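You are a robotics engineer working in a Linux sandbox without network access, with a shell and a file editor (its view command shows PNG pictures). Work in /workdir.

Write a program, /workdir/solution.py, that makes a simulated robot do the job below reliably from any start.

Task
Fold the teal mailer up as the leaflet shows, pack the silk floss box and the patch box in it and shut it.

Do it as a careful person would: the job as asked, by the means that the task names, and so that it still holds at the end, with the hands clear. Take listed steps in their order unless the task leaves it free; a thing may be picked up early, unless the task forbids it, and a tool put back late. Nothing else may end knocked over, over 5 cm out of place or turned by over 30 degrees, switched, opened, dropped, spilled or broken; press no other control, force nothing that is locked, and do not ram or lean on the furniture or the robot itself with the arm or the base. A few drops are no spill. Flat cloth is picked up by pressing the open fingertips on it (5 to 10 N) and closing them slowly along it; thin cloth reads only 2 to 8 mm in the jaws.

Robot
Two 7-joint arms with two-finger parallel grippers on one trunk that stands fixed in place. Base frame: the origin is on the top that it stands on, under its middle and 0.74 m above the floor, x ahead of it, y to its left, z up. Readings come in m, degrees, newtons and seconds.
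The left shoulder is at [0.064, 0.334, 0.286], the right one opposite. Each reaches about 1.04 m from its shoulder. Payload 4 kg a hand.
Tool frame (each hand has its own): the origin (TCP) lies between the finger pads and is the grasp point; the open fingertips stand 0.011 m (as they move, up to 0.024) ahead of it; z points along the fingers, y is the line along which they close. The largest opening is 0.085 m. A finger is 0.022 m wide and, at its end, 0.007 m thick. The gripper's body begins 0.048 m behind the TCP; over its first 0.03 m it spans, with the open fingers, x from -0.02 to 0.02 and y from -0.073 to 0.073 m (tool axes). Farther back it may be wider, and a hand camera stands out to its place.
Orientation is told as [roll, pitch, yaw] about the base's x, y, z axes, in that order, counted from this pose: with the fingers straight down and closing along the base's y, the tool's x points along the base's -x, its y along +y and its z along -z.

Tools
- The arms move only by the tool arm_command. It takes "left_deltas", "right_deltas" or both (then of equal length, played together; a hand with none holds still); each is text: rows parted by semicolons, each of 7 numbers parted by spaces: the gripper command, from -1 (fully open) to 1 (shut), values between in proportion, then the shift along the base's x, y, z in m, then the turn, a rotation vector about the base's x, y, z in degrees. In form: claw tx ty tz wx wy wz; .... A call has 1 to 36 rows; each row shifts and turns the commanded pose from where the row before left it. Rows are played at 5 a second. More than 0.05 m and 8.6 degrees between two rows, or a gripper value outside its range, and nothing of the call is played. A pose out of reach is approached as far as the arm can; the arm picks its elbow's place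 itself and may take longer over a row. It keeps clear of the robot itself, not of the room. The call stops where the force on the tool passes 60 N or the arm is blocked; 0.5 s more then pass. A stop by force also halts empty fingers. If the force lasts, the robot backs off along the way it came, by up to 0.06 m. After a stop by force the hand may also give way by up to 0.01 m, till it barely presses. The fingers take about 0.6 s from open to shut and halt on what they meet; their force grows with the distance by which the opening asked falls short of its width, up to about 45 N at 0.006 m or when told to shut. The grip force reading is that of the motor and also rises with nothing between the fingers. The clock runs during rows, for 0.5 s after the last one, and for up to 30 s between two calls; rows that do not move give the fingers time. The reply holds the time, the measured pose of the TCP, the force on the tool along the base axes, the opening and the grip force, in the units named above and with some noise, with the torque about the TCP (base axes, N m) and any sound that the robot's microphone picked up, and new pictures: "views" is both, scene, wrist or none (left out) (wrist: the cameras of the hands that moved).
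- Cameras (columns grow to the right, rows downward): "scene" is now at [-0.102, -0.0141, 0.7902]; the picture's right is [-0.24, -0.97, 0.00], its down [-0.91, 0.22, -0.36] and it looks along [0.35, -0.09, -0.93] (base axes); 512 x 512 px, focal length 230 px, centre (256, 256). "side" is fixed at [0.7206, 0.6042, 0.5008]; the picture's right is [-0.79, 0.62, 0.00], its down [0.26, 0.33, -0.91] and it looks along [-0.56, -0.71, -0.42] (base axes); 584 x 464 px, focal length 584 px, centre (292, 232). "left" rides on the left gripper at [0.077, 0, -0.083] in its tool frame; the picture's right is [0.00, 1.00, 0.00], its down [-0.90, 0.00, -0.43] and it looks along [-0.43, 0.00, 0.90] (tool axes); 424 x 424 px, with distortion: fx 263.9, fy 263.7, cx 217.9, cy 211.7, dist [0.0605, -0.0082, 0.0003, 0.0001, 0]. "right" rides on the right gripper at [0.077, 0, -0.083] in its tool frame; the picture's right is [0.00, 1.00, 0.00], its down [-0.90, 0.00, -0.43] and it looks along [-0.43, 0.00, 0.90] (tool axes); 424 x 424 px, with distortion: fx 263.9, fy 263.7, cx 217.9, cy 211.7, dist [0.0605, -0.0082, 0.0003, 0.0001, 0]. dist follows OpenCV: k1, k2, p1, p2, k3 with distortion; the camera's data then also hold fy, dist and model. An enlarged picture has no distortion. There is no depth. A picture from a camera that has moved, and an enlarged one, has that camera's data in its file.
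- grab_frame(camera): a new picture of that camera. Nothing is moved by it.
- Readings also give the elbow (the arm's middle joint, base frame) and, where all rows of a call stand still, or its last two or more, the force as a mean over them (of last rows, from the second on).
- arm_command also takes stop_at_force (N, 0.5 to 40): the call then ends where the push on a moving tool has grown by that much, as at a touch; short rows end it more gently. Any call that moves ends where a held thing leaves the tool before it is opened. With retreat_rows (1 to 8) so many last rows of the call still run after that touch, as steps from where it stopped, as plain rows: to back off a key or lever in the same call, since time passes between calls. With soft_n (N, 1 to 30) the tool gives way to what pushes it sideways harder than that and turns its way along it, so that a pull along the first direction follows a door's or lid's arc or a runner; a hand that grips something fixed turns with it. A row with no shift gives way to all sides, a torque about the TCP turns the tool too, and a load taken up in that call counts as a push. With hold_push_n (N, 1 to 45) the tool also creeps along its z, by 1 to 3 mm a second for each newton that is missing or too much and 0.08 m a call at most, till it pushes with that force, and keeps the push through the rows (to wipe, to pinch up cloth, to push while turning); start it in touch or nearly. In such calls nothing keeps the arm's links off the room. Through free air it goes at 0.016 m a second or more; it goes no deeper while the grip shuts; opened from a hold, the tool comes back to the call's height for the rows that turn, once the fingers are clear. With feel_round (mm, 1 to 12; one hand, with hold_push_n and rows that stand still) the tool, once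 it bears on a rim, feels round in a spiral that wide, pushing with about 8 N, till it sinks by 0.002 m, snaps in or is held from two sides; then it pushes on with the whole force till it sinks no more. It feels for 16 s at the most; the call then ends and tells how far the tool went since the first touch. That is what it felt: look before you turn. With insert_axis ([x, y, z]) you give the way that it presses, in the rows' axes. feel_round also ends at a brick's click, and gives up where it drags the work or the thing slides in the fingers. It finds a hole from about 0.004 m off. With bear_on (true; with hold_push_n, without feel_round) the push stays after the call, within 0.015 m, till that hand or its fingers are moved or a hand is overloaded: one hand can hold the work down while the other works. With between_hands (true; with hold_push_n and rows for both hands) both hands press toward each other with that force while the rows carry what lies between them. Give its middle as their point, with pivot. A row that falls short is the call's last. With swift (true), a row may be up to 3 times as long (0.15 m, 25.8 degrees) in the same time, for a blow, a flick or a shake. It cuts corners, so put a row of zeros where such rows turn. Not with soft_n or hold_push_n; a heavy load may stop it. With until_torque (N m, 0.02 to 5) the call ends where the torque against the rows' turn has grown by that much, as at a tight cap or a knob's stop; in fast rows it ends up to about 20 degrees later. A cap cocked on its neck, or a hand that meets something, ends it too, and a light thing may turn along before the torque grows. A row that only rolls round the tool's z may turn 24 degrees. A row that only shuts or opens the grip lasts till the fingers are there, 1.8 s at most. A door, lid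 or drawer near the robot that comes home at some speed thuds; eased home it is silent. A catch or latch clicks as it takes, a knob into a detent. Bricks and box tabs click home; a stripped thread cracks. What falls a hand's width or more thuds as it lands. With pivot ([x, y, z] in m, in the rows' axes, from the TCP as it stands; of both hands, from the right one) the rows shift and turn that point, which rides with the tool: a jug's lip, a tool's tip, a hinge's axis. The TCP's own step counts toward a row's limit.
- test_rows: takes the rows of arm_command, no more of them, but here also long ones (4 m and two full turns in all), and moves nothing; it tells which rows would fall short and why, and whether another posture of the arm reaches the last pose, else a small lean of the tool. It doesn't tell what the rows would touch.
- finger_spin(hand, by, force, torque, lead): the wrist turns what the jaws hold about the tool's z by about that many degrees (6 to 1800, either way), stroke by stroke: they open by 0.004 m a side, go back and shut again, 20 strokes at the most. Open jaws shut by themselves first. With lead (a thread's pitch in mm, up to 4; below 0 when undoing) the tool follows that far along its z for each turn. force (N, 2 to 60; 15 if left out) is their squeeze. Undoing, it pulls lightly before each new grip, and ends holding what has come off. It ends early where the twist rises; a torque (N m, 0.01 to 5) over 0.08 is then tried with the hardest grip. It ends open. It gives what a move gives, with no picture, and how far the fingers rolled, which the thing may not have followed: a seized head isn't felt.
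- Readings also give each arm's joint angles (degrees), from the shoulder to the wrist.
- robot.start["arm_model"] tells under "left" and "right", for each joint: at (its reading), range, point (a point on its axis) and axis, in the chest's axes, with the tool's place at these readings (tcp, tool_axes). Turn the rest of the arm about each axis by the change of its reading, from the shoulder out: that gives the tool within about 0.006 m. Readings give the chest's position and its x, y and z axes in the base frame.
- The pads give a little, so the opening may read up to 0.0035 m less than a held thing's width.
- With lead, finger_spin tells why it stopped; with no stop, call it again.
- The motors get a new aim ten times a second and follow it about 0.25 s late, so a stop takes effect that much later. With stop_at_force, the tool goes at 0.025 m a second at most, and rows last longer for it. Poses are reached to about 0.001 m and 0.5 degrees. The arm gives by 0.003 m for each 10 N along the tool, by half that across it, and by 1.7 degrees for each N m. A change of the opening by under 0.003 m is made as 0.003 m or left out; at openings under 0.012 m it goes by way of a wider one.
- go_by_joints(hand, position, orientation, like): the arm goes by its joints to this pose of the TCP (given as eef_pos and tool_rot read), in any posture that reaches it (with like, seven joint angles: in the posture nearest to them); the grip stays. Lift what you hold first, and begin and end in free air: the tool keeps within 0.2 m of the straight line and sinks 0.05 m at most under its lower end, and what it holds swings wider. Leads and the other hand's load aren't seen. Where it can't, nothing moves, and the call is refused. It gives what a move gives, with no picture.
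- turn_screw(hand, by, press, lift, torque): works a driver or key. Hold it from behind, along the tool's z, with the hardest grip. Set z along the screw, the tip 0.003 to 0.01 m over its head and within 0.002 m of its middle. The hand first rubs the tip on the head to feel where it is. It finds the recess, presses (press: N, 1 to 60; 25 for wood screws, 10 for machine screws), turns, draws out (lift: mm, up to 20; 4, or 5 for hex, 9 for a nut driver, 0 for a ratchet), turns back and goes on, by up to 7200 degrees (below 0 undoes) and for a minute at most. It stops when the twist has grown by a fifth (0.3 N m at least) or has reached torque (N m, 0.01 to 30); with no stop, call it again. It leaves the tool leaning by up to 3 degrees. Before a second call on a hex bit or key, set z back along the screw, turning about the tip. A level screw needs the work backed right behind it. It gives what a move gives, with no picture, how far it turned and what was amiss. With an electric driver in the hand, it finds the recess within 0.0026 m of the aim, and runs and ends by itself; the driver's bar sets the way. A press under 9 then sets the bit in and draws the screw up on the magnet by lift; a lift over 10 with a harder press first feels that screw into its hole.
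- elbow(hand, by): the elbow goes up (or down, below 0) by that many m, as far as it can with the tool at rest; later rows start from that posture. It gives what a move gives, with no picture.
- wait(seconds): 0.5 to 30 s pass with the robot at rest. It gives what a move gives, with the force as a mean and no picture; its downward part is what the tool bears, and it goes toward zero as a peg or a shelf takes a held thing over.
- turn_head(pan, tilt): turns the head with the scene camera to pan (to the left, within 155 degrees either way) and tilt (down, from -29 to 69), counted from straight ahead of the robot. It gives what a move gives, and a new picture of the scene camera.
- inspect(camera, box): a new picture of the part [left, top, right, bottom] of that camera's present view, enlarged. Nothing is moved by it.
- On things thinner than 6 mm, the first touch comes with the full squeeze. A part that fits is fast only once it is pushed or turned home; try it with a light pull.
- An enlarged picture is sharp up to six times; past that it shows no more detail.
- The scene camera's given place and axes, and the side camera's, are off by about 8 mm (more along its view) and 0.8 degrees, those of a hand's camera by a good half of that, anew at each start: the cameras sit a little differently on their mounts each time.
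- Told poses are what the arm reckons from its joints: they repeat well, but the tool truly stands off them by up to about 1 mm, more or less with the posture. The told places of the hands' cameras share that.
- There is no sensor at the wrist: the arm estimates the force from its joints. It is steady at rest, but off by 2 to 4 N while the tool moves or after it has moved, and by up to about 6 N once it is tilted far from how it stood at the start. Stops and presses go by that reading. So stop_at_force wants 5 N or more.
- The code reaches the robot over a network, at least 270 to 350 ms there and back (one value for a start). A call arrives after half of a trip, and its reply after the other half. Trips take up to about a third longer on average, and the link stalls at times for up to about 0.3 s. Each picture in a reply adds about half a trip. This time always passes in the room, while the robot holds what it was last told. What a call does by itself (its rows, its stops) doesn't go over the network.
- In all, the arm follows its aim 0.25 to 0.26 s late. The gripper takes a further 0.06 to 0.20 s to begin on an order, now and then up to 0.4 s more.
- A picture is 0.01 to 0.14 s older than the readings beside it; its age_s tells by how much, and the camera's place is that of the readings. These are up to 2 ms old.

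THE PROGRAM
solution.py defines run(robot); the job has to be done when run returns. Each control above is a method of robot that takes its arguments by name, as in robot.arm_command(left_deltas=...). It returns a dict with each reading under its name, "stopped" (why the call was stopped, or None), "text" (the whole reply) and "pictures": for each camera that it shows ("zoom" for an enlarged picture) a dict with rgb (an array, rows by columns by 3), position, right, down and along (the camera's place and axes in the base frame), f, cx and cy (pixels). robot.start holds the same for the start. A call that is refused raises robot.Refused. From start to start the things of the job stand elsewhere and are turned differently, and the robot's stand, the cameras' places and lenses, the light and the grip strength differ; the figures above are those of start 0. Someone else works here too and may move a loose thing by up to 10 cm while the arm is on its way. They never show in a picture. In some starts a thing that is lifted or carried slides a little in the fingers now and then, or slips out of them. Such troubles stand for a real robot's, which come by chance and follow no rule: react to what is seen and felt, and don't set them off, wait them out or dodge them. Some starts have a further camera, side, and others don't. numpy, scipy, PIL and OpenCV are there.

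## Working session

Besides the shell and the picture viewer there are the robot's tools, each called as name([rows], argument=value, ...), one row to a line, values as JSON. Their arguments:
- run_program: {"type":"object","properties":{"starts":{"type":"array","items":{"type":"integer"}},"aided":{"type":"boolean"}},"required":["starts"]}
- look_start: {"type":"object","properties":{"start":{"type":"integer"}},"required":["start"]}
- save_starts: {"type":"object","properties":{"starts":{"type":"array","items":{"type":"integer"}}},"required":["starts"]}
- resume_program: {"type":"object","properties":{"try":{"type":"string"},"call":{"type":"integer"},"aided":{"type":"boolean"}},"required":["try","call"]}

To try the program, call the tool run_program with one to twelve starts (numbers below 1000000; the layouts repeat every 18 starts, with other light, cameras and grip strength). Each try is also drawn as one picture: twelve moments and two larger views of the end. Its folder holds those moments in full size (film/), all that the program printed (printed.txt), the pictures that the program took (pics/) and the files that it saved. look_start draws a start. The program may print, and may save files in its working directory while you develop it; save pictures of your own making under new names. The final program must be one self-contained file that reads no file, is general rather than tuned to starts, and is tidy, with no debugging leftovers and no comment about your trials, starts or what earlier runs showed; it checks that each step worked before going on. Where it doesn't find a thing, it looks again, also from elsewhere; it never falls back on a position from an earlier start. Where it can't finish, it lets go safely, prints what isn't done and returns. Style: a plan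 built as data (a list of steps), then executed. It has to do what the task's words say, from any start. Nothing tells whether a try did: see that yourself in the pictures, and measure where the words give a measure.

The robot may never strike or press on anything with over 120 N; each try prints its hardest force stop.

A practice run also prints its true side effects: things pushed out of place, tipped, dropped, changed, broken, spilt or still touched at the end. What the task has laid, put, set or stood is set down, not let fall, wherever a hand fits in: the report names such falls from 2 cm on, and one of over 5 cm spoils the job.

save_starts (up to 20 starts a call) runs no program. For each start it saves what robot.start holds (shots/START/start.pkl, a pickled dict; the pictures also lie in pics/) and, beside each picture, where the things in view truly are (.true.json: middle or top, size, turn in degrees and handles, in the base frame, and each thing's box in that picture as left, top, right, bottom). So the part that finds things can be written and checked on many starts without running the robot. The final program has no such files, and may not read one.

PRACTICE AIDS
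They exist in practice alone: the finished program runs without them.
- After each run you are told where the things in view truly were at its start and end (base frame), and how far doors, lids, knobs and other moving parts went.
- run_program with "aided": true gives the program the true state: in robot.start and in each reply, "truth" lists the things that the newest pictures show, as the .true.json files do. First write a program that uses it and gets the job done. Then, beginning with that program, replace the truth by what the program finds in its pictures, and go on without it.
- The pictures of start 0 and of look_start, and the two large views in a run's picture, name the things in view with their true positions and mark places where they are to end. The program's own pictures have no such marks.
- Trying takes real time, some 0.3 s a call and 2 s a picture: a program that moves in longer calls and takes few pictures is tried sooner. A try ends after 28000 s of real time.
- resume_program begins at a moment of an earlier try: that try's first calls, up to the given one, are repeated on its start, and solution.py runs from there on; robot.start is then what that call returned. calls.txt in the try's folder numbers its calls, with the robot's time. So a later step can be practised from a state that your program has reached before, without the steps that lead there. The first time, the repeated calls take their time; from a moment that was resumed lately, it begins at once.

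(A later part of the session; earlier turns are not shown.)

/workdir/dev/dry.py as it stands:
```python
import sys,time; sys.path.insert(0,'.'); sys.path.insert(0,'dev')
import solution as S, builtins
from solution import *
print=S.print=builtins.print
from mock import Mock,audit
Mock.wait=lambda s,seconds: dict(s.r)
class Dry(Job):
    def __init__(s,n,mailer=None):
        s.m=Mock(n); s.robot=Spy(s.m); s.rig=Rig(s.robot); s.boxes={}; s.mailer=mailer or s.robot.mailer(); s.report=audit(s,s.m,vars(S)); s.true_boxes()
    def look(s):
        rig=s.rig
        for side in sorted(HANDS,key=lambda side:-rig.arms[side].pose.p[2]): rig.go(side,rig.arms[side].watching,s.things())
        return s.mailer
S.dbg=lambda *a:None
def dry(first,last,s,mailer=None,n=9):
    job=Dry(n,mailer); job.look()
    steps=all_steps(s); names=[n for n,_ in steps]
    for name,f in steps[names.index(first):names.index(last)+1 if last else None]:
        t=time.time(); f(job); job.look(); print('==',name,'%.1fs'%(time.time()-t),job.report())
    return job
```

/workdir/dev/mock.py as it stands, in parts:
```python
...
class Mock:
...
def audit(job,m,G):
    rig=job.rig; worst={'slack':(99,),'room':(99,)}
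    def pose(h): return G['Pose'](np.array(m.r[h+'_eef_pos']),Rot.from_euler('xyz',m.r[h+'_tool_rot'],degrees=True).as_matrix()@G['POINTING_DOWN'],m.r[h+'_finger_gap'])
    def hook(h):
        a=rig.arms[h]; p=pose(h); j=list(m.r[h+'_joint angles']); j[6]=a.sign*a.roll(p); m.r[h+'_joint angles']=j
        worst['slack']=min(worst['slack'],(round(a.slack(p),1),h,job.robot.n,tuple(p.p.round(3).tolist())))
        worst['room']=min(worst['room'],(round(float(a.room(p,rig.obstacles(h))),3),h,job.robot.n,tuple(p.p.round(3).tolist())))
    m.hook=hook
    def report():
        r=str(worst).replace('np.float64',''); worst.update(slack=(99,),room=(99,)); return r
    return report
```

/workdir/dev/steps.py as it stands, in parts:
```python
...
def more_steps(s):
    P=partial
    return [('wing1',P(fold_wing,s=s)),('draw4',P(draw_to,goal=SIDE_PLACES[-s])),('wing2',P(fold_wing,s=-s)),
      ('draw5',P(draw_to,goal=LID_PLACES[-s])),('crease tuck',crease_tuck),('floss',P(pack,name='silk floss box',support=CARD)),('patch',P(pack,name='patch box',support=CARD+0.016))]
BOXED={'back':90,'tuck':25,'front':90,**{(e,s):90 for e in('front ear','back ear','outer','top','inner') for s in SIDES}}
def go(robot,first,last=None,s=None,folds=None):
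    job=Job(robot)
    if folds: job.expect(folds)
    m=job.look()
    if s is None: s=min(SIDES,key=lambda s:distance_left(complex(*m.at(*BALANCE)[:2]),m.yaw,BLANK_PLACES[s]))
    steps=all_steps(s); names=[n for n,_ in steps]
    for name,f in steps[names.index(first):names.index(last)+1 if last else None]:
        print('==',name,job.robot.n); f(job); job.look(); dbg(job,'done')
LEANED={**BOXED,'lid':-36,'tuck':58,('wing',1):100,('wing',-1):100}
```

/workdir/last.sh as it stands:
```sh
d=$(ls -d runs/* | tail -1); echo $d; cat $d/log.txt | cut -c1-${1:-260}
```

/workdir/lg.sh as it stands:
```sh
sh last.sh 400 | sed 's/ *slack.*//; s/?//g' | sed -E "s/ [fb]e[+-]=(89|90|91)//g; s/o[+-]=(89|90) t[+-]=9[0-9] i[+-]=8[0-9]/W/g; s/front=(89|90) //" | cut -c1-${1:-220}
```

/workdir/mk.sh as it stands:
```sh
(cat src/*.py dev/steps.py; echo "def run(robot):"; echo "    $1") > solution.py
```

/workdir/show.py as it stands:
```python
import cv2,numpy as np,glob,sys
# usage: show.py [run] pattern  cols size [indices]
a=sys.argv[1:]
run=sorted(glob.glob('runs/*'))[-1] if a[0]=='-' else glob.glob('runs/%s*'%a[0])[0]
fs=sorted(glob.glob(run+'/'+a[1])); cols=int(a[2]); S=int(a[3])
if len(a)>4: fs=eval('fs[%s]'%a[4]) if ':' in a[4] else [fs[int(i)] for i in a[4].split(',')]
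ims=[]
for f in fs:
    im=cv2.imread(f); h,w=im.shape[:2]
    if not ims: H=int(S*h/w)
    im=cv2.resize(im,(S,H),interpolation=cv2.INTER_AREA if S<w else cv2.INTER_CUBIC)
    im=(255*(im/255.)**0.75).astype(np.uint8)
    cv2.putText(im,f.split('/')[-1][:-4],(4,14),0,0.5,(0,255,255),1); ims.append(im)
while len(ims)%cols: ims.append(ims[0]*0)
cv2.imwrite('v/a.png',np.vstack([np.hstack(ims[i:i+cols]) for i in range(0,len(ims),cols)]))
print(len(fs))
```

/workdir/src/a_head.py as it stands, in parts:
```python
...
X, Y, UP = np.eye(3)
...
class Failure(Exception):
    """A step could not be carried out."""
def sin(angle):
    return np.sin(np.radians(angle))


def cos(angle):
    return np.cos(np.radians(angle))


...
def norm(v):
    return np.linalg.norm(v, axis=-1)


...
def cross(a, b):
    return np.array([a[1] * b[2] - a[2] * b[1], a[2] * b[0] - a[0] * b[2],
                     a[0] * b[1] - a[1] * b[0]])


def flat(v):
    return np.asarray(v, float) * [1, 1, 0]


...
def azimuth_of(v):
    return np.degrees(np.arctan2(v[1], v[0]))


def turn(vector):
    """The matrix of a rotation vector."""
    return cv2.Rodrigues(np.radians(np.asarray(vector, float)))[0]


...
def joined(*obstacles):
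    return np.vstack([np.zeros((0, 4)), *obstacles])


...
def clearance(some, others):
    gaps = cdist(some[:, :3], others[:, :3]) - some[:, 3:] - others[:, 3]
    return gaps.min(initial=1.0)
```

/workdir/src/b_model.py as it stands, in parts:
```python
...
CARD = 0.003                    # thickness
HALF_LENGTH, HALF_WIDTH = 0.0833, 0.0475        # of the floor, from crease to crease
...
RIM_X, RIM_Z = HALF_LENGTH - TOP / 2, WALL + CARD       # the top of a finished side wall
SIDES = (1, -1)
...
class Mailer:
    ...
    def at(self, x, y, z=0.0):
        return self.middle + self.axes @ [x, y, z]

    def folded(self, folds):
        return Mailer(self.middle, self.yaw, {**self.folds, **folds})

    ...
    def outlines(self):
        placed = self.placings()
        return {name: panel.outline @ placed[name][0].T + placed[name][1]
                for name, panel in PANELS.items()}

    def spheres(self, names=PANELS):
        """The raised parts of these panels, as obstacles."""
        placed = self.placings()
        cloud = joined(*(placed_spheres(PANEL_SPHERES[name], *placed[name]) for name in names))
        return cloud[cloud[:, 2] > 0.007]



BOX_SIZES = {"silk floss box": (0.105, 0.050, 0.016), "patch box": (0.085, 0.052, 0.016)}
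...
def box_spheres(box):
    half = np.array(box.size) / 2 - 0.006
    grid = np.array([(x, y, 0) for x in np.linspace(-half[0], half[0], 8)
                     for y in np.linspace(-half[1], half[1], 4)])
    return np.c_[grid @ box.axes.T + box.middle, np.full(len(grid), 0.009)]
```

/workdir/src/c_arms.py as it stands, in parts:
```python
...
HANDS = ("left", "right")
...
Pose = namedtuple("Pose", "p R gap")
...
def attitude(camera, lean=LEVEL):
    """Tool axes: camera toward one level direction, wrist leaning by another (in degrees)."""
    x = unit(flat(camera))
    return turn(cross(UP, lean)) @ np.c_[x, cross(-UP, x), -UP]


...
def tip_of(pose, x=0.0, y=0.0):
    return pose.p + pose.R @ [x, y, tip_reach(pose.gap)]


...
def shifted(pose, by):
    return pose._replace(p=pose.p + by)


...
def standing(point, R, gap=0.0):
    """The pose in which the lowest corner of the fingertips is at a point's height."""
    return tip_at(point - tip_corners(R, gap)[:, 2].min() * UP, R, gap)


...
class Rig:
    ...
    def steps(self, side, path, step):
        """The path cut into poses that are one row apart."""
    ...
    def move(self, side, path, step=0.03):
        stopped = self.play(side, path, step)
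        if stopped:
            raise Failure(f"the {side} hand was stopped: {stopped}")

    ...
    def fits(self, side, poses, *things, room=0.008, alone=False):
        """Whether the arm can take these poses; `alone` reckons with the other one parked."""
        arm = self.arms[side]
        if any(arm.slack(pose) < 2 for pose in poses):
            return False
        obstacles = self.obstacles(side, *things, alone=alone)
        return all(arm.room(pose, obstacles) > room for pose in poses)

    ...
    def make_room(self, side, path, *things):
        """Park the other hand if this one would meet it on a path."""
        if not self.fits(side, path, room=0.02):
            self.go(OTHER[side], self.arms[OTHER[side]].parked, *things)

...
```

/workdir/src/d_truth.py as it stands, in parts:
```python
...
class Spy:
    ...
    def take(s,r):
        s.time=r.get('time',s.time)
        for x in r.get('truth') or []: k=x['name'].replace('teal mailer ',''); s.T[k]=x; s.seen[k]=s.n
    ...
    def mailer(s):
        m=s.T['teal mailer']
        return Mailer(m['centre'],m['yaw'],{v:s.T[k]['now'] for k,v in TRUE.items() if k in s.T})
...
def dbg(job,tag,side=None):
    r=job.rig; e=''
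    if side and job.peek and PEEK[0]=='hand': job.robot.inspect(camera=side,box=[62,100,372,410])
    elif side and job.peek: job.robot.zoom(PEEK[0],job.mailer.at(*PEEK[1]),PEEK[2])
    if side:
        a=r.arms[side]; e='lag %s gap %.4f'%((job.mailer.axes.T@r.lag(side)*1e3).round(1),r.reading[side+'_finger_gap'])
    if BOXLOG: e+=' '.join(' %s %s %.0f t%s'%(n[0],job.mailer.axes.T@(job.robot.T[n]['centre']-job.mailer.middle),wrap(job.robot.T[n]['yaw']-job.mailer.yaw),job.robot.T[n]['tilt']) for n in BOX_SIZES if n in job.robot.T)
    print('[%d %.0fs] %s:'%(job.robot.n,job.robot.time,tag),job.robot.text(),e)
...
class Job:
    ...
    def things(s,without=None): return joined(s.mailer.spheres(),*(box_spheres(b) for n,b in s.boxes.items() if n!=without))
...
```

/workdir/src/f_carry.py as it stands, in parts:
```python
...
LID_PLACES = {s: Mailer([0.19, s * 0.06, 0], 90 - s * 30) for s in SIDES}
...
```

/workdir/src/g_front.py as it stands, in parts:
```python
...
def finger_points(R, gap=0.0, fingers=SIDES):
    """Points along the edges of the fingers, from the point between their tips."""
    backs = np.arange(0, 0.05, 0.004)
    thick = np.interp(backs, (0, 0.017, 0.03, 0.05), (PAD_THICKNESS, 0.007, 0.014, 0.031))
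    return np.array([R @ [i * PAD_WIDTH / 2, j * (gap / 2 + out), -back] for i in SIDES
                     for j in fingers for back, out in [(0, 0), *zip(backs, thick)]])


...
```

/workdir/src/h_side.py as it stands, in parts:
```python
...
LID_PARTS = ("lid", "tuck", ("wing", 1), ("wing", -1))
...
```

View /workdir/v/a.png

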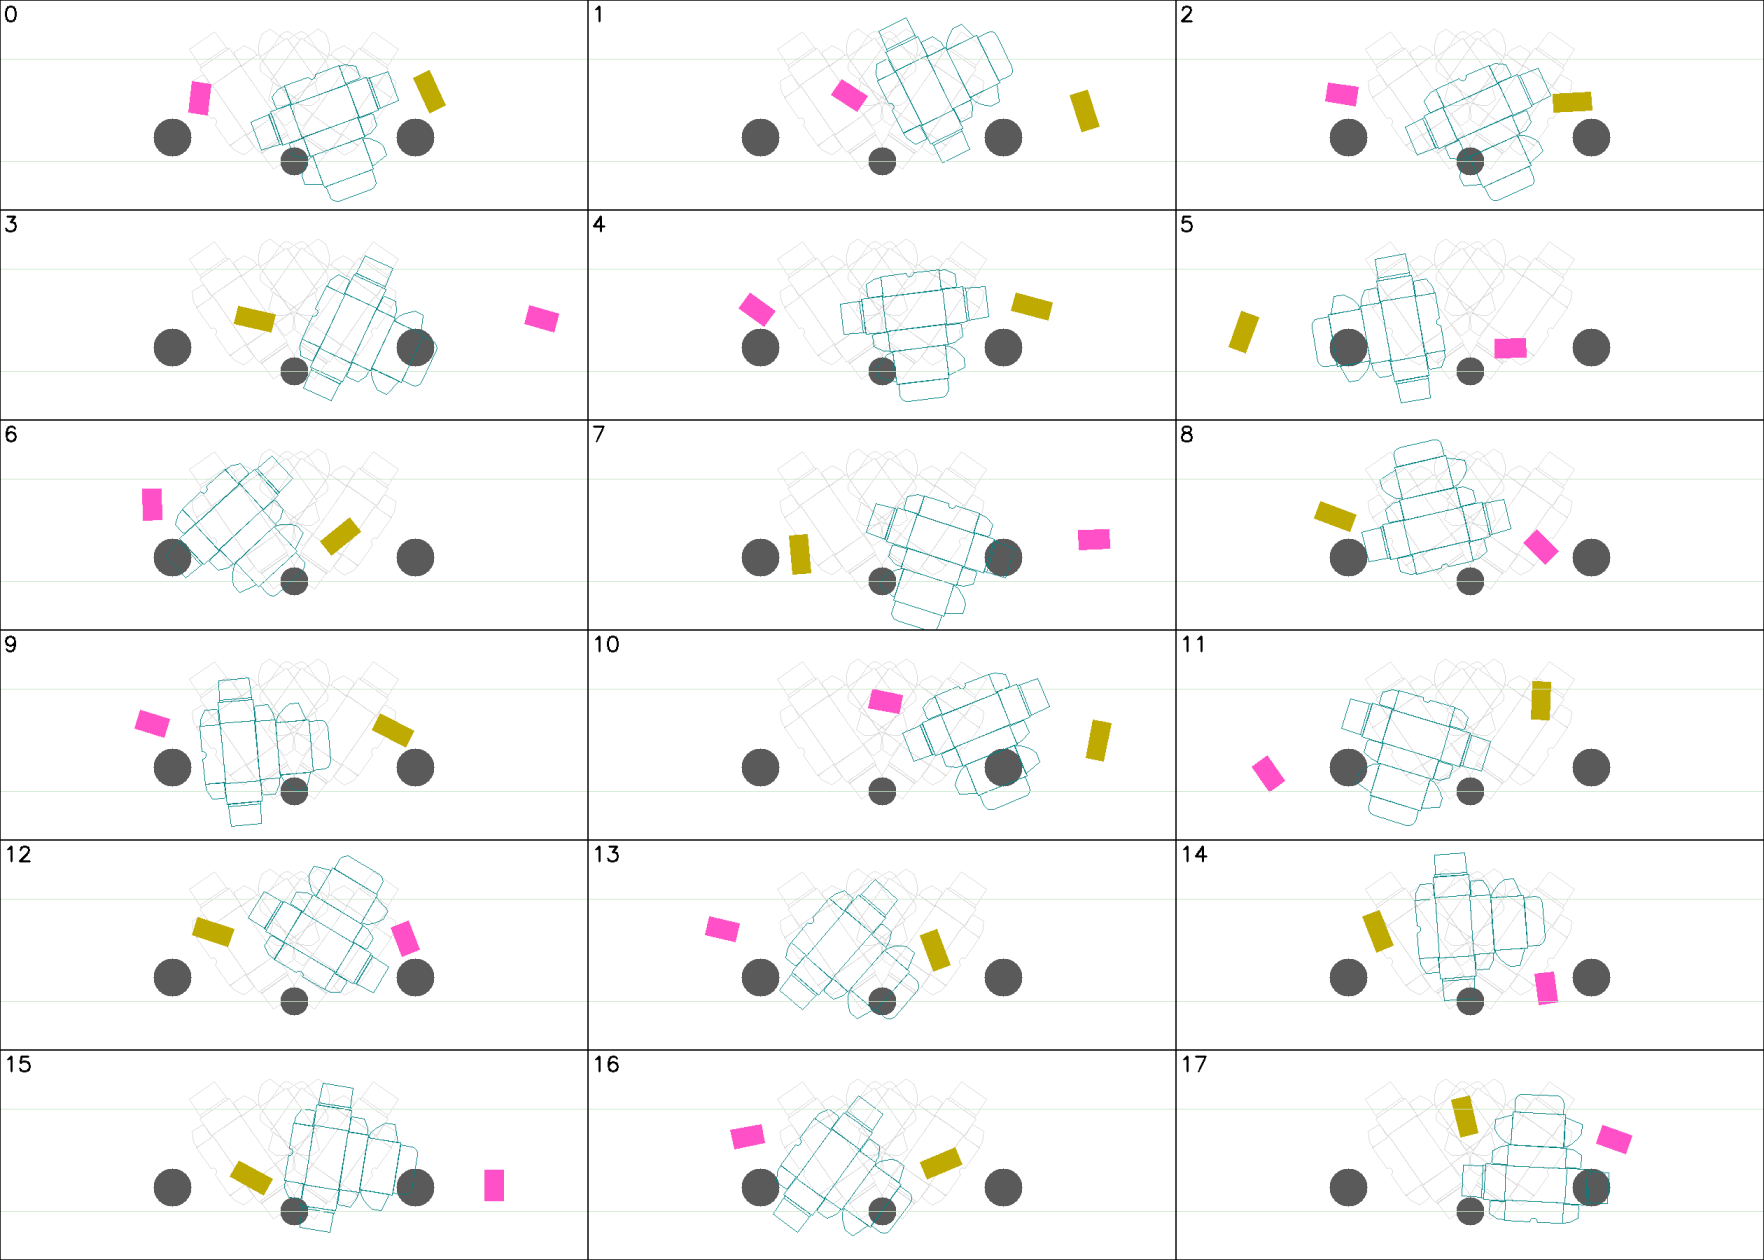

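```bash
cd /workdir && cat > src/j_pack.py <<'E'
# ---------------------------------------------------------------- the two boxes

GRIP_HEIGHT = 0.005         # of the fingertips over the underside of a box that they hold
WORK_WIDTH = 0.33           # the folding takes up the table so far to either side
TABLE_REACH = 0.6           # the table goes on at least so far to either side of the blank


def grips(box, leans):
    """Ways to take a box by its sides, near one end: the pose, and the way to that end."""
    length, width, height = box.size
    for lean, end, facing in itertools.product(leans, SIDES, SIDES):
        along = end * box.axes[:, 0]
        spot = box.middle + (0.5 * length - 0.028) * along + (GRIP_HEIGHT - height / 2) * UP
        yield standing(spot, attitude(facing * along, lean * along), width), along


def carried(pose, box, place):
    """The pose in which a hand that took a box in this pose has it at a place."""
    spin = place.axes @ box.axes.T
    return Pose(place.middle + spin @ (pose.p - box.middle), spin @ pose.R, pose.gap)


def packing_path(mailer, box, grip, along, way, support):
    """Lower a box into the mailer as far as the walls let the fingers in.

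    It is tipped so that its free end comes down on the support, at that height."""
    length, width, height = box.size
    level = turn((azimuth_of(way * mailer.x) - azimuth_of(along)) * UP)
    for tilt in range(15):
        axes = turn(cross(way * mailer.x, UP) * tilt) @ level @ box.axes
        rise = support + 0.001 + length / 2 * sin(tilt) + height / 2 * cos(tilt)
        pose = carried(grip, box, box._replace(middle=mailer.at(0, 0.0005, rise), axes=axes))
        fingers = tip_of(pose) + finger_points(pose.R, width + 0.008) - mailer.middle
        short = RIM_Z - fingers[abs(fingers @ mailer.y) > HALF_WIDTH - 0.002, 2].min()
        if short <= 0:
            break
    return [shifted(pose, (max(short, 0) + up) * UP - ahead * mailer.y)
            for up, ahead in ((0.17, 0.03), (0.08, 0.02), (0.045, 0.005), (0, 0))]


def packing_options(job, box, support):
    for grip, along in grips(box, (12, 0, -12)):
        yield grip, (packing_path(job.mailer, box, grip, along, way, support) for way in SIDES)


def table_options(box, spots):
    def paths(grip, spot):
        for spin in (0, 45, -45, 90, -90, 135, -135, 180):
            place = box._replace(middle=spot + box.size[2] / 2 * UP, axes=turn(spin * UP) @ box.axes)
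            yield [shifted(carried(grip, box, place), up * UP) for up in (0.08, 0.02, 0.0005)]

    for spot in spots:
        for grip, _ in grips(box, (0, -12, 12, -22, 22, -32, 32, 42)):
            yield grip, paths(grip, spot)


def find_carry(job, name, options):
    """The first grip and path to set a box down that one hand can do: (hand, grip, path), or None."""
    rig, box = job.rig, job.boxes[name]
    others, flaps = job.things(without=name), job.mailer.spheres(LID_PARTS[1:])
    for grip, paths in options:
        reach = [shifted(grip, up * UP)._replace(gap=0.075) for up in (0, 0.08)]
        sides = [side for side in HANDS if rig.fits(side, reach, others, room=0.006, alone=True)]
        for path, side in itertools.product(paths if sides else (), sides):
            if (rig.fits(side, path, room=0.012, alone=True)
                    and rig.fits(side, path, flaps, room=0.003, alone=True)):
                return side, grip, path
    return None


def carry(job, name, side, grip, path):
    rig, box, others = job.rig, job.boxes[name], job.things(without=name)
    print('box',name,side,grip.R[:,2].round(2),path[-1].R[:,2].round(2),tip_of(path[-1])) #DBG
    above = shifted(grip, 0.08 * UP)._replace(gap=0.075)
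    rig.make_room(side, [above, grip] + path, job.things())
    rig.go(side, above, job.things())
    rig.move(side, [grip._replace(gap=0.075)], 0.02)
    tight = grip.gap - 0.007
    rig.move(side, [grip._replace(gap=tight)] * 4)
    dbg(job,'gripped',side) #DBG
    rig.move(side, [above._replace(gap=tight)], 0.02)
    rig.arms[side].take(box_spheres(box), grip)
    path = [pose._replace(gap=tight) for pose in path]
    rig.go(side, path[0], others)
    rig.move(side, path[1:-1], 0.02)
    rig.move(side, path[-1:], 0.008)
    dbg(job,'down',side) #DBG
    rig.arms[side].take(joined(), grip)
    loose = [pose._replace(gap=grip.gap + 0.008) for pose in reversed(path)]
    rig.move(side, loose[:1] * 3)
    dbg(job,'let go',side) #DBG
    rig.move(side, loose[1:], 0.02)
    spin = path[-1].R @ grip.R.T
    job.boxes[name] = box._replace(middle=path[-1].p + spin @ (box.middle - grip.p),
                                   axes=spin @ box.axes)


def set_aside(job, name, spots):
    """Set a box down at the first of these spots that is free."""
    taken = joined(job.things(without=name), fill_flat(job.mailer))
    spots = [spot for spot in spots if clearance(np.array([[*spot, 0.075]]), taken) > 0]
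    found = find_carry(job, name, table_options(job.boxes[name], spots))
    if not found:
        raise Failure(f"no hand can move the {name}")
    carry(job, name, *found)


def fill_flat(mailer):
    corners = np.vstack(list(mailer.outlines().values()))
    return np.c_[corners, np.full(len(corners), 0.01)]


def is_out_of_the_way(job, name):
    return abs(box_spheres(job.boxes[name])[:, 1]).min() > WORK_WIDTH


def clear_away(job, name):
    side = np.sign(job.boxes[name].middle[1])
    set_aside(job, name, [np.array([0.19, s * y, 0]) for y in (0.56, 0.48, 0.41, 0.68)
                          for s in (side, -side)
                          if y < 0.42 or abs(s * y - job.mailer.middle[1]) < TABLE_REACH])


def pack(job, name, support):
    """Put a box in the mailer; if no upright hand can take it, it is first brought nearer."""
    found = find_carry(job, name, packing_options(job, job.boxes[name], support))
    if found:
        carry(job, name, *found)
    else:
        y = job.mailer.middle[1]
        set_aside(job, name, [np.array([0.2, y - np.sign(y) * by, 0]) for by in (0.22, 0.3, -0.22)])


E
cat > dev/w.py <<'E'
from dry import *
for n in range(18):
    job=Dry(n); job.look(); print('-----',n)
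    try:
        for name in BOX_SIZES:
            if not is_out_of_the_way(job,name):
                t=time.time(); clear_away(job,name); job.look(); print('   away %.1fs'%(time.time()-t),job.report())
        job.mailer=LID_PLACES[SIDES[n%2]].folded(LEANED)
        for name,sup in zip(BOX_SIZES,(CARD,0.019)):
            for k in range(3):
                t=time.time(); pack(job,name,sup); job.look(); print('   pack %.1fs'%(time.time()-t),job.report())
                if norm(flat(job.boxes[name].middle-job.mailer.middle))<0.02: break
    except Failure as e: print('FAIL',e)
E
sh mk.sh "pass"; python3 dev/w.py 2>&1 | sed "s/'slack'://; s/'room'://; s/[()']//g" | cut -c1-150
```

```text
----- 0
box patch box right [-0.21  0.03 -0.98] [-0.21  0.03 -0.98] [ 0.1756 -0.5582  0.0078]
   away 0.7s { 9.9, right, 0, 0.466, -0.494, 0.302,  -0.0, right, 9, 0.18, -0.559, 0.028}
box silk floss box left [-0.19 -0.09 -0.98] [-0.02 -0.03 -1.  ] [0.2017 0.0813 0.0245]
   pack 0.6s { 2.6, left, 21, 0.202, 0.082, 0.046,  0.004, left, 21, 0.202, 0.082, 0.046}
box patch box right [-0.21  0.03 -0.98] [-0.08 -0.14 -0.99] [0.1968 0.0728 0.0303]
   pack 0.9s { 13.7, right, 28, 0.209, -0.562, 0.028,  0.007, left, 36, 0.267, 0.188, 0.324}
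----- 1
box patch box left [ 0.11  0.17 -0.98] [-0.11 -0.17 -0.98] [0.1821 0.4678 0.0078]
   away 0.5s { 2.4, left, 8, 0.184, 0.472, 0.028,  -0.0, left, 8, 0.184, 0.472, 0.028}
box silk floss box right [-0.2  -0.06 -0.98] [ 0.02 -0.03 -1.  ] [ 0.1774 -0.0392  0.0245]
   pack 0.3s { 3.5, right, 13, 0.166, -0.548, 0.028,  0.004, right, 18, 0.177, -0.039, 0.046}
box patch box left [-0.11 -0.17 -0.98] [-0.08  0.14 -0.99] [ 0.1968 -0.0728  0.0303]
   pack 0.3s { 7.6, left, 24, 0.2, 0.496, 0.028,  0.007, right, 32, 0.267, -0.188, 0.324}
----- 2
box silk floss box right [ 0.03 -0.53 -0.85] [-0.35 -0.39 -0.85] [ 0.2064 -0.5418  0.0113]
   away 0.4s { 3.9, right, 4, 0.159, -0.245, 0.029,  -0.001, right, 9, 0.214, -0.534, 0.029}
box patch box left [-0.08 -0.52 -0.85] [-0.08 -0.52 -0.85] [0.1923 0.5743 0.0113]
   away 0.3s { 2.9, left, 14, 0.187, 0.377, 0.028,  -0.001, left, 19, 0.194, 0.585, 0.029}
box silk floss box right [ 0.14  0.15 -0.98] [-0.02 -0.03 -1.  ] [0.2017 0.0813 0.0245]
   pack 0.7s { 10.8, right, 25, 0.171, -0.582, 0.028,  0.004, right, 30, 0.202, 0.082, 0.046}
box patch box left [-0.03 -0.21 -0.98] [ 0.08  0.14 -0.99] [0.1823 0.0477 0.0303]
   pack 0.6s { 17.9, left, 41, 0.181, 0.045, 0.051,  0.019, left, 41, 0.181, 0.045, 0.051}
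----- 3
box silk floss box right [-0.05 -0.2  -0.98] [-0.18 -0.11 -0.98] [ 0.1692 -0.573   0.0078]
   away 0.5s { 3.1, right, 8, 0.173, -0.571, 0.028,  -0.001, right, 8, 0.173, -0.571, 0.028}
box silk floss box right [-0.18 -0.11 -0.98] [ 0.02 -0.03 -1.  ] [ 0.1774 -0.0392  0.0245]
   pack 0.3s { 5.2, right, 13, 0.214, -0.545, 0.028,  0.004, right, 18, 0.177, -0.039, 0.046}
box patch box right [ 0.05  0.2  -0.98] [ 0.08 -0.14 -0.99] [ 0.1823 -0.0477  0.0303]
   pack 0.5s { 17.9, right, 29, 0.181, -0.045, 0.051,  0.019, right, 29, 0.181, -0.045, 0.051}
----- 4
box patch box left [-0.31 -0.43 -0.85] [-0.31 -0.43 -0.85] [0.1985 0.4917 0.0113]
   away 0.5s { 5.9, left, 3, 0.183, 0.364, 0.028,  -0.001, left, 8, 0.205, 0.501, 0.029}
box silk floss box left [-0.05 -0.2  -0.98] [-0.02 -0.03 -1.  ] [0.2017 0.0813 0.0245]
   pack 0.5s { 2.6, left, 19, 0.202, 0.082, 0.046,  0.004, left, 19, 0.202, 0.082, 0.046}
box patch box left [-0.12 -0.17 -0.98] [ 0.08  0.14 -0.99] [0.1823 0.0477 0.0303]
   pack 0.5s { 7.6, left, 25, 0.201, 0.495, 0.028,  0.019, left, 30, 0.181, 0.045, 0.051}
----- 5
box patch box left [-0.    0.21 -0.98] [-0.14 -0.15 -0.98] [ 0.2001 -0.3996  0.0078]
TIGHT left -0.0008 [ 0.0633 -0.1298  0.1076] [ 0.2031 -0.3965  0.1076]
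   away 2.7s { 6.1, left, 7, 0.203, -0.396, 0.108,  -0.0, left, 9, 0.203, -0.396, 0.028}
box silk floss box left [ 0.2  -0.07 -0.98] [-0.02  0.03 -1.  ] [ 0.2017 -0.0813  0.0245]
   pack 0.6s { 11.3, left, 16, 0.147, 0.473, 0.185,  0.004, left, 23, 0.202, -0.082, 0.046}
box patch box left [-0.14 -0.15 -0.98] [-0.08  0.14 -0.99] [ 0.1968 -0.0728  0.0303]
   pack 0.8s { 6.0, left, 29, 0.203, -0.396, 0.108,  0.007, right, 38, 0.267, -0.188, 0.324}
----- 6
box silk floss box left [ 0.13 -0.16 -0.98] [ 0.13 -0.16 -0.98] [0.2054 0.541  0.0078]
   away 0.7s { 7.3, left, 8, 0.203, 0.544, 0.028,  -0.001, left, 8, 0.203, 0.544, 0.028}
box silk floss box left [ 0.13 -0.16 -0.98] [-0.02 -0.03 -1.  ] [0.2017 0.0813 0.0245]
   pack 0.6s { 2.6, left, 18, 0.202, 0.082, 0.046,  0.004, left, 18, 0.202, 0.082, 0.046}
box patch box left [-0.37 -0.01 -0.93] [-0.37 -0.01 -0.93] [ 0.1855 -0.1603  0.0096]
   pack 0.8s { 4.5, left, 24, 0.203, 0.39, 0.028,  -0.001, left, 29, 0.193, -0.16, 0.029}
box patch box left [ 0.21  0.   -0.98] [ 0.08  0.14 -0.99] [0.1823 0.0477 0.0303]
   pack 0.5s { 17.9, left, 41, 0.181, 0.045, 0.051,  0.019, left, 41, 0.181, 0.045, 0.051}
----- 7
box silk floss box right [-0.53 -0.05 -0.85] [-0.53 -0.05 -0.85] [ 0.2144 -0.4779  0.0113]
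   away 0.5s { 20.4, right, 9, 0.225, -0.477, 0.029,  -0.001, right, 9, 0.225, -0.477, 0.029}
box silk floss box right [-0.21 -0.02 -0.98] [ 0.02 -0.03 -1.  ] [ 0.1774 -0.0392  0.0245]
   pack 0.3s { 4.5, right, 15, 0.219, -0.478, 0.028,  0.004, right, 20, 0.177, -0.039, 0.046}
box patch box right [-0.01  0.21 -0.98] [ 0.08 -0.14 -0.99] [ 0.1823 -0.0477  0.0303]
   pack 0.3s { 15.0, right, 24, 0.173, -0.442, 0.191,  0.019, right, 31, 0.181, -0.045, 0.051}
----- 8
box silk floss box left [-0.18 -0.5  -0.85] [-0.18 -0.5  -0.85] [0.1984 0.583  0.0113]
   away 0.4s { 9.2, left, 3, 0.189, 0.403, 0.029,  -0.001, left, 8, 0.202, 0.593, 0.029}
box patch box right [-0.26 -0.26 -0.93] [-0.37 -0.   -0.93] [ 0.2045 -0.48    0.0096]
   away 0.5s { 4.6, right, 13, 0.109, -0.179, 0.028,  -0.001, right, 18, 0.212, -0.48, 0.029}
box silk floss box left [-0.07 -0.2  -0.98] [-0.02 -0.03 -1.  ] [0.2017 0.0813 0.0245]
   pack 0.3s { 2.6, left, 28, 0.202, 0.082, 0.046,  0.004, left, 28, 0.202, 0.082, 0.046}
box patch box right [-0.21 -0.   -0.98] [-0.08 -0.14 -0.99] [0.1968 0.0728 0.0303]
   pack 0.3s { 3.9, right, 34, 0.209, -0.48, 0.028,  0.007, left, 42, 0.267, 0.188, 0.324}
----- 9
box silk floss box left [-0.09 -0.19 -0.98] [-0.09 -0.19 -0.98] [0.1789 0.5382 0.0078]
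   away 0.3s { 12.5, left, 10, 0.181, 0.542, 0.028,  -0.001, left, 10, 0.181, 0.542, 0.028}
box silk floss box left [-0.09 -0.19 -0.98] [-0.02  0.03 -1.  ] [ 0.2017 -0.0813  0.0245]
   pack 0.4s { 20.3, left, 17, 0.203, 0.586, 0.028,  0.004, left, 22, 0.202, -0.082, 0.046}
box patch box left [-0.11 -0.36 -0.93] [-0.33 -0.18 -0.93] [0.2128 0.1668 0.0096]
   pack 0.2s { 2.1, left, 28, 0.19, 0.411, 0.028,  -0.001, left, 33, 0.22, 0.171, 0.029}
box patch box right [ 0.18  0.1  -0.98] [ 0.08 -0.14 -0.99] [ 0.1823 -0.0477  0.0303]
   pack 0.3s { 15.3, right, 38, 0.183, 0.151, 0.028,  0.019, right, 43, 0.181, -0.045, 0.051}
----- 10
box patch box right [-0.04 -0.2  -0.98] [-0.12  0.17 -0.98] [0.1981 0.398  0.0078]
   away 0.3s { 13.2, right, 7, 0.2, 0.394, 0.108,  -0.0, right, 9, 0.2, 0.394, 0.028}
box silk floss box right [-0.2   0.04 -0.98] [-0.02 -0.03 -1.  ] [0.2017 0.0813 0.0245]
   pack 0.3s { 14.2, right, 17, 0.166, -0.6, 0.028,  0.004, right, 22, 0.202, 0.082, 0.046}
box patch box right [-0.12  0.17 -0.98] [-0.08 -0.14 -0.99] [0.1968 0.0728 0.0303]
   pack 0.3s { 11.9, right, 32, 0.201, 0.394, 0.12,  0.007, left, 37, 0.267, 0.188, 0.324}
----- 11
box silk floss box left [ 0.21 -0.01 -0.98] [ 0.14 -0.15 -0.98] [0.2067 0.5421 0.0078]
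   away 0.3s { 6.7, left, 9, 0.204, 0.545, 0.028,  -0.001, left, 9, 0.204, 0.545, 0.028}
box silk floss box left [ 0.14 -0.15 -0.98] [-0.02  0.03 -1.  ] [ 0.2017 -0.0813  0.0245]
   pack 0.3s { 10.5, left, 16, 0.17, 0.581, 0.028,  0.004, left, 21, 0.202, -0.082, 0.046}
box patch box left [-0.17 -0.12 -0.98] [-0.08  0.14 -0.99] [ 0.1968 -0.0728  0.0303]
   pack 0.3s { 6.8, left, 28, 0.062, 0.565, 0.028,  0.007, right, 36, 0.267, -0.188, 0.324}
----- 12
box silk floss box right [-0.06 -0.2  -0.98] [-0.19 -0.09 -0.98] [ 0.1682 -0.5711  0.0078]
   away 0.5s { 3.9, right, 9, 0.172, -0.569, 0.028,  -0.001, right, 9, 0.172, -0.569, 0.028}
box patch box left [-0.19 -0.07 -0.98] [-0.08 -0.19 -0.98] [0.1841 0.4668 0.0078]
   away 0.7s { 2.1, left, 22, 0.186, 0.471, 0.028,  -0.0, left, 22, 0.186, 0.471, 0.028}
box silk floss box right [ 0.19  0.09 -0.98] [-0.02 -0.03 -1.  ] [0.2017 0.0813 0.0245]
   pack 0.4s { 5.2, right, 29, 0.164, -0.573, 0.028,  0.004, right, 34, 0.202, 0.082, 0.046}
box patch box left [-0.08 -0.19 -0.98] [ 0.08  0.14 -0.99] [0.1823 0.0477 0.0303]
   pack 0.3s { 7.2, left, 40, 0.198, 0.497, 0.028,  0.019, left, 45, 0.181, 0.045, 0.051}
----- 13
box silk floss box right [-0.19 -0.07 -0.98] [-0.19  0.08 -0.98] [ 0.2124 -0.49    0.0078]
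   away 0.3s { 6.2, right, 3, 0.166, -0.136, 0.028,  -0.001, right, 8, 0.216, -0.492, 0.028}
box silk floss box right [-0.19  0.08 -0.98] [ 0.02 -0.03 -1.  ] [ 0.1774 -0.0392  0.0245]
   pack 0.2s { 8.4, right, 13, 0.216, -0.492, 0.028,  0.004, right, 18, 0.177, -0.039, 0.046}
box patch box left [-0.08 -0.37 -0.93] [-0.32 -0.2  -0.93] [0.1877 0.1523 0.0096]
   pack 0.2s { 3.0, left, 28, 0.194, 0.156, 0.029,  -0.001, left, 28, 0.194, 0.156, 0.029}
box patch box right [ 0.18  0.11 -0.98] [ 0.08 -0.14 -0.99] [ 0.1823 -0.0477  0.0303]
   pack 0.5s { 13.9, right, 34, 0.184, 0.15, 0.028,  0.019, right, 39, 0.181, -0.045, 0.051}
----- 14
box silk floss box left [-0.35 -0.13 -0.93] [-0.35 -0.13 -0.93] [0.2129 0.5688 0.0096]
   away 0.5s { 1.9, left, 0, 0.456, 0.281, 0.3,  -0.0, left, 9, 0.22, 0.572, 0.029}
box patch box left [-0.52 -0.07 -0.85] [-0.32 -0.42 -0.85] [ 0.1987 -0.4684  0.0113]
   away 0.9s { 11.7, left, 18, 0.205, -0.46, 0.108,  -0.001, left, 20, 0.205, -0.46, 0.029}
box silk floss box left [-0.19 -0.07 -0.98] [-0.02 -0.03 -1.  ] [0.2017 0.0813 0.0245]
   pack 0.7s { 2.7, left, 32, 0.202, 0.082, 0.046,  0.004, left, 32, 0.202, 0.082, 0.046}
box patch box right [ 0.23  0.3  -0.93] [-0.3   0.23 -0.93] [ 0.2116 -0.1687  0.0096]
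   pack 0.6s { 4.2, right, 37, 0.177, -0.498, 0.029,  -0.001, right, 42, 0.218, -0.173, 0.029}
box patch box left [-0.17  0.13 -0.98] [ 0.08  0.14 -0.99] [0.1823 0.0477 0.0303]
   pack 0.3s { 17.9, left, 53, 0.181, 0.045, 0.051,  0.019, left, 53, 0.181, 0.045, 0.051}
----- 15
box silk floss box right [-0.32 -0.59 -0.74] [-0.18  0.64 -0.74] [0.1968 0.4564 0.0129]
   away 1.0s { 8.0, right, 3, 0.11, 0.151, 0.108,  -0.001, right, 9, 0.201, 0.443, 0.029}
box silk floss box left [ 0.06 -0.2  -0.98] [-0.02  0.03 -1.  ] [ 0.2017 -0.0813  0.0245]
   pack 0.7s { 4.0, left, 17, 0.182, 0.508, 0.028,  0.004, left, 22, 0.202, -0.082, 0.046}
box patch box right [-0.37 -0.01 -0.93] [-0.37 -0.01 -0.93] [0.2145 0.1603 0.0096]
   pack 0.6s { 4.0, right, 29, 0.092, -0.55, 0.028,  -0.001, right, 34, 0.222, 0.16, 0.029}
box patch box right [-0.21 -0.   -0.98] [ 0.08 -0.14 -0.99] [ 0.1823 -0.0477  0.0303]
   pack 0.3s { 17.9, right, 47, 0.181, -0.045, 0.051,  0.019, right, 47, 0.181, -0.045, 0.051}
----- 16
box silk floss box left [-0.08  0.19 -0.98] [-0.19  0.08 -0.98] [0.1673 0.5692 0.0078]
   away 0.4s { 4.9, left, 8, 0.171, 0.568, 0.028,  -0.001, left, 8, 0.171, 0.568, 0.028}
box patch box right [-0.04  0.2  -0.98] [-0.04  0.2  -0.98] [0.1928 0.3958 0.0078]
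   away 0.3s { 7.6, right, 17, 0.194, 0.392, 0.108,  -0.0, right, 19, 0.194, 0.392, 0.028}
box silk floss box left [ 0.19 -0.08 -0.98] [-0.02 -0.03 -1.  ] [0.2017 0.0813 0.0245]
   pack 0.2s { 2.6, left, 31, 0.202, 0.082, 0.046,  0.004, left, 31, 0.202, 0.082, 0.046}
box patch box right [-0.04  0.2  -0.98] [-0.08 -0.14 -0.99] [0.1968 0.0728 0.0303]
   pack 0.3s { 7.5, right, 40, 0.194, 0.392, 0.12,  0.007, left, 45, 0.267, 0.188, 0.324}
----- 17
box silk floss box right [ 0.2   0.05 -0.98] [ 0.11  0.18 -0.98] [ 0.203  -0.5392  0.0078]
   away 0.4s { 5.0, right, 3, 0.28, 0.019, 0.028,  -0.001, right, 8, 0.201, -0.543, 0.028}
box silk floss box right [ 0.11  0.18 -0.98] [ 0.02 -0.03 -1.  ] [ 0.1774 -0.0392  0.0245]
   pack 0.4s { 9.7, right, 18, 0.177, -0.039, 0.046,  0.004, right, 18, 0.177, -0.039, 0.046}
box patch box left [-0.07 -0.2  -0.98] [-0.08  0.14 -0.99] [ 0.1968 -0.0728  0.0303]
   pack 0.3s { 13.3, left, 27, 0.202, -0.378, 0.12,  0.007, right, 32, 0.267, -0.188, 0.324}
```

```bash
cd /workdir && python3 - <<'E'
p='dev/steps.py'; s=open(p).read()
s=s.replace("support=CARD+0.016))]","support=CARD+0.016)),('patch2',P(pack,name='patch box',support=CARD+0.016))]")
open(p,'w').write(s)
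E
sh mk.sh "BOXLOG.append(1); PEEK[:]='side',(0,0.0,0.08),0.3; go(robot,'crease tuck','patch2',s=-1,folds=BOXED)"
```

```text
(no output)
```

resume_program(try="076_start9", call=485, aided=true)

```text
start 9: the program ran to its end; ended at 1103 s after 80 calls; force stops 0; side effects: none; picture: runs/077_start9/film.png
truly, at the start (base frame, m): teal mailer middle [0.107, 0.148, 0.002], turned -175.0 degrees; silk floss box middle [0.166, -0.272, 0.008], turned -117.0 degrees; teal mailer inside top [0.107, 0.144, 0.003], turned -175.0 degrees; patch box middle [0.184, 0.39, 0.008], turned -107.0 degrees; teal mailer left inner wall middle [0.281, 0.162, 0.002], turned to -0.0 degrees (shut 90.0, open 0.0); teal mailer left wall top middle [0.25, 0.159, 0.002], turned to -0.0 degrees (shut 90.0, open 0.0); teal mailer left back ear middle [0.213, 0.082, 0.002], turned to 0.0 degrees (shut 90.0, open 0.0); teal mailer left outer wall middle [0.219, 0.157, 0.002], turned to -0.0 degrees (shut 90.0, open 0.0); teal mailer left lid wing middle [0.211, 0.006, 0.002], turned to 0.0 degrees (shut 90.0, open 0.0); teal mailer left front ear middle [0.201, 0.23, 0.002], turned to -0.0 degrees (shut 90.0, open 0.0); teal mailer back wall middle [0.113, 0.072, 0.002], turned to -0.0 degrees (shut 90.0, open 0.0)
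truly, at the end (base frame, m): teal mailer middle [0.192, 0.061, 0.002], turned 61.0 degrees; silk floss box middle [0.193, 0.061, 0.011], turned -121.0 degrees; teal mailer inside top [0.189, 0.062, 0.003], turned 61.0 degrees; patch box middle [0.192, 0.06, 0.027], turned -119.0 degrees; teal mailer right lid wing middle [0.173, 0.148, 0.107], turned to 103.4 degrees (shut 90.0, open 0.0); teal mailer tuck flap middle [0.11, 0.106, 0.154], turned to 58.3 degrees (shut 90.0, open 0.0); teal mailer right wall top middle [0.231, 0.131, 0.058], turned to 94.1 degrees (shut 90.0, open 0.0); teal mailer lid middle [0.126, 0.097, 0.095], turned to -38.0 degrees (shut 90.0, open 0.0); teal mailer right outer wall middle [0.233, 0.133, 0.03], turned to 89.5 degrees (shut 90.0, open 0.0); teal mailer right inner wall middle [0.229, 0.127, 0.03], turned to 85.1 degrees (shut 90.0, open 0.0); teal mailer left lid wing middle [0.107, 0.031, 0.107], turned to 103.3 degrees (shut 90.0, open 0.0); teal mailer front wall middle [0.234, 0.037, 0.03], turned to 89.7 degrees (shut 90.0, open 0.0); teal mailer back wall middle [0.151, 0.084, 0.03], turned to 90.3 degrees (shut 90.0, open 0.0); teal mailer left wall top middle [0.153, -0.01, 0.058], turned to 94.6 degrees (shut 90.0, open 0.0); teal mailer left front ear middle [0.177, -0.023, 0.029], turned to 89.4 degrees (shut 90.0, open 0.0); teal mailer left outer wall middle [0.151, -0.012, 0.03], turned to 89.5 degrees (shut 90.0, open 0.0)
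truly, parts that move: teal mailer left inner wall turns from 90 (shut) to 0 (open) degrees: -0 at the start, -0 to 84.6 on the way, 84.6 at the end; teal mailer left wall top turns from 90 (shut) to 0 (open) degrees: -0 at the start, -0 to 94.9 on the way, 94.6 at the end; teal mailer left back ear turns from 90 (shut) to 0 (open) degrees: 0 at the start, 0 to 89.4 on the way, 89.4 at the end; teal mailer left outer wall turns from 90 (shut) to 0 (open) degrees: -0 at the start, -0 to 89.5 on the way, 89.5 at the end; teal mailer left lid wing turns from 90 (shut) to 0 (open) degrees: 0 at the start, 0 to 103.3 on the way, 103.3 at the end; teal mailer left front ear turns from 90 (shut) to 0 (open) degrees: -0 at the start, -0 to 89.4 on the way, 89.4 at the end; teal mailer back wall turns from 90 (shut) to 0 (open) degrees: -0 at the start, -0 to 91.1 on the way, 90.3 at the end; teal mailer tuck flap turns from 90 (shut) to 0 (open) degrees: 24.6 at the start, 23.6 to 113.9 on the way, 58.3 at the end
```

```bash
cd /workdir && sh lg.sh 250; python3 show.py - 'pics/*zoom.png' 5 320 -20:; grep -v '^truly' runs/077_start9/printed.txt | head
```

```text
runs/077_start9
== crease tuck 7
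hold left [ 0.0761 -0.0122  0.0628] [-0.31 -0.48 -0.82] [-0.9  0.5  0. ] work [-0.      0.0125  0.22  ] [-0.37  0.21 -0.9 ]
[14 977s] pinched: back=90 lid=2 tuck=24 W w+=103 W w-=103 | [0.193, 0.06, 0.002] 60  lag [-0.4 -0.6  0.1] gap 0.0027 s [-0.3118 -0.1419  0.008 ] -170 t0  p [0.2813 0.1728 0.008 ] -167 t0
[16 982s] peak: back=89 lid=-74 tuck=114 W w+=103 W w-=103 | [0.193, 0.06, 0.002] 60  lag [-0.7  1.2  1.9] gap 0.0027 s [-0.3118 -0.1419  0.008 ] -170 t0  p [0.2813 0.1728 0.008 ] -167 t0
[19 991s] back: back=91 lid=-38 tuck=59 W w+=103 W w-=103 | [0.193, 0.059, 0.002] 60  lag [-0.3 -1.  -0.3] gap 0.0032 s [-0.3118 -0.1419  0.008 ] -170 t0  p [0.2813 0.1728 0.008 ] -167 t0
[22 995s] worked: back=91 lid=-38 tuck=58 W w+=103 W w-=103 | [0.193, 0.059, 0.002] 60  lag [-0.5 -1.1  0.3] gap 0.0400 s [-0.3118 -0.1419  0.008 ] -170 t0  p [0.2813 0.1728 0.008 ] -167 t0
[28 1005s] done: back=91 lid=-38 tuck=58 W w+=103 W w-=103 | [0.193, 0.059, 0.002] 60   s [-0.3109 -0.1414  0.008 ] -170 t0  p [0.2822 0.1733 0.008 ] -167 t0
== floss 28
box silk floss box left [-0.07 -0.2  -0.98] [-0.02 -0.03 -1.  ] [0.2047 0.0803 0.0245]
[33 1017s] gripped: back=91 lid=-38 tuck=58 W w+=103 W w-=103 | [0.193, 0.059, 0.002] 60  lag [ 0.2 -0.1  0.3] gap 0.0491 s [-0.3109 -0.1414  0.008 ] -170 t0  p [0.2822 0.1733 0.008 ] -167 t0
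[38 1027s] down: back=91 lid=-38 tuck=58 W w+=103 W w-=103 | [0.193, 0.059, 0.002] 60  lag [-0.5 -0.6  0.2] gap 0.0491 s [-0.0009 -0.0005  0.021 ] -180 t10  p [0.2822 0.1733 0.008 ] -167 t0
[40 1029s] let go: back=90 lid=-38 tuck=58 W w+=103 W w-=103 | [0.192, 0.061, 0.002] 62  lag [-0.5 -0.6 -0.2] gap 0.0583 s [0.0017 0.001  0.011 ] -180 t0  p [0.2822 0.1733 0.008 ] -167 t0
[46 1038s] done: back=90 lid=-38 tuck=58 W w+=103 W w-=103 | [0.193, 0.06, 0.002] 61   s [ 0.0014 -0.0004  0.011 ] 179 t0  p [0.2843 0.1679 0.008 ] -168 t0
== patch 46
box patch box left [-0.11 -0.36 -0.93] [-0.11 -0.36 -0.93] [ 0.2042 -0.1461  0.0096]
[50 1046s] gripped: back=90 lid=-38 tuck=58 W w+=103 W w-=103 | [0.193, 0.06, 0.002] 61  lag [ 0.2 -0.9  0.5] gap 0.0513 s [ 0.0014 -0.0004  0.011 ] 179 t0  p [0.2843 0.1679 0.008 ] -168 t0
[55 1058s] down: back=90 lid=-38 tuck=58 W w+=103 W w-=103 | [0.193, 0.06, 0.002] 61  lag [-0.6 -0.2  0.5] gap 0.0513 s [ 0.0014 -0.0004  0.011 ] 179 t0  p [-0.189  -0.1128  0.008 ] -168 t0
[57 1060s] let go: back=90 lid=-38 tuck=58 W w+=103 W w-=103 | [0.193, 0.06, 0.002] 61  lag [-0.5  0.1  0.3] gap 0.0605 s [ 0.0014 -0.0004  0.011 ] 179 t0  p [-0.189  -0.1128  0.008 ] -168 t0
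[62 1065s] done: back=90 lid=-38 tuck=58 W w+=103 W w-=103 | [0.193, 0.06, 0.002] 61   s [ 0.0014 -0.0004  0.011 ] 179 t0  p [-0.189  -0.1128  0.008 ] -168 t0
== patch2 62
box patch box left [ 0.06  0.2  -0.98] [ 0.08  0.14 -0.99] [0.1855 0.0475 0.0303]
[67 1079s] gripped: back=90 lid=-38 tuck=58 W w+=103 W w-=103 | [0.193, 0.06, 0.002] 61  lag [-0.5 -0.4  0.7] gap 0.0513 s [ 0.0014 -0.0004  0.011 ] 179 t0  p [-0.1885 -0.1137  0.008 ] -168 t0
[72 1088s] down: back=90 lid=-38 tuck=58 W w+=103 W w-=103 | [0.193, 0.06, 0.002] 61  lag [-0.1  0.   0.3] gap 0.0513 s [ 0.0014 -0.0004  0.011 ] 179 t0  p [0.0009 0.0005 0.03  ] -180 t3
[74 1090s] let go: back=90 lid=-38 tuck=58 W w+=103 W w-=103 | [0.192, 0.061, 0.002] 61  lag [-0.3 -0.2  0.7] gap 0.0599 s [0.0009 0.0005 0.011 ] 178 t0  p [-0.0005  0.0009  0.027 ] -180 t0
[80 1102s] done: back=90 lid=-38 tuck=58 W w+=103 W w-=103 | [0.192, 0.061, 0.002] 61   s [ 0.0005 -0.0009  0.011 ] 178 t0  p [-0.0009 -0.0005  0.027 ] -180 t0
20
```

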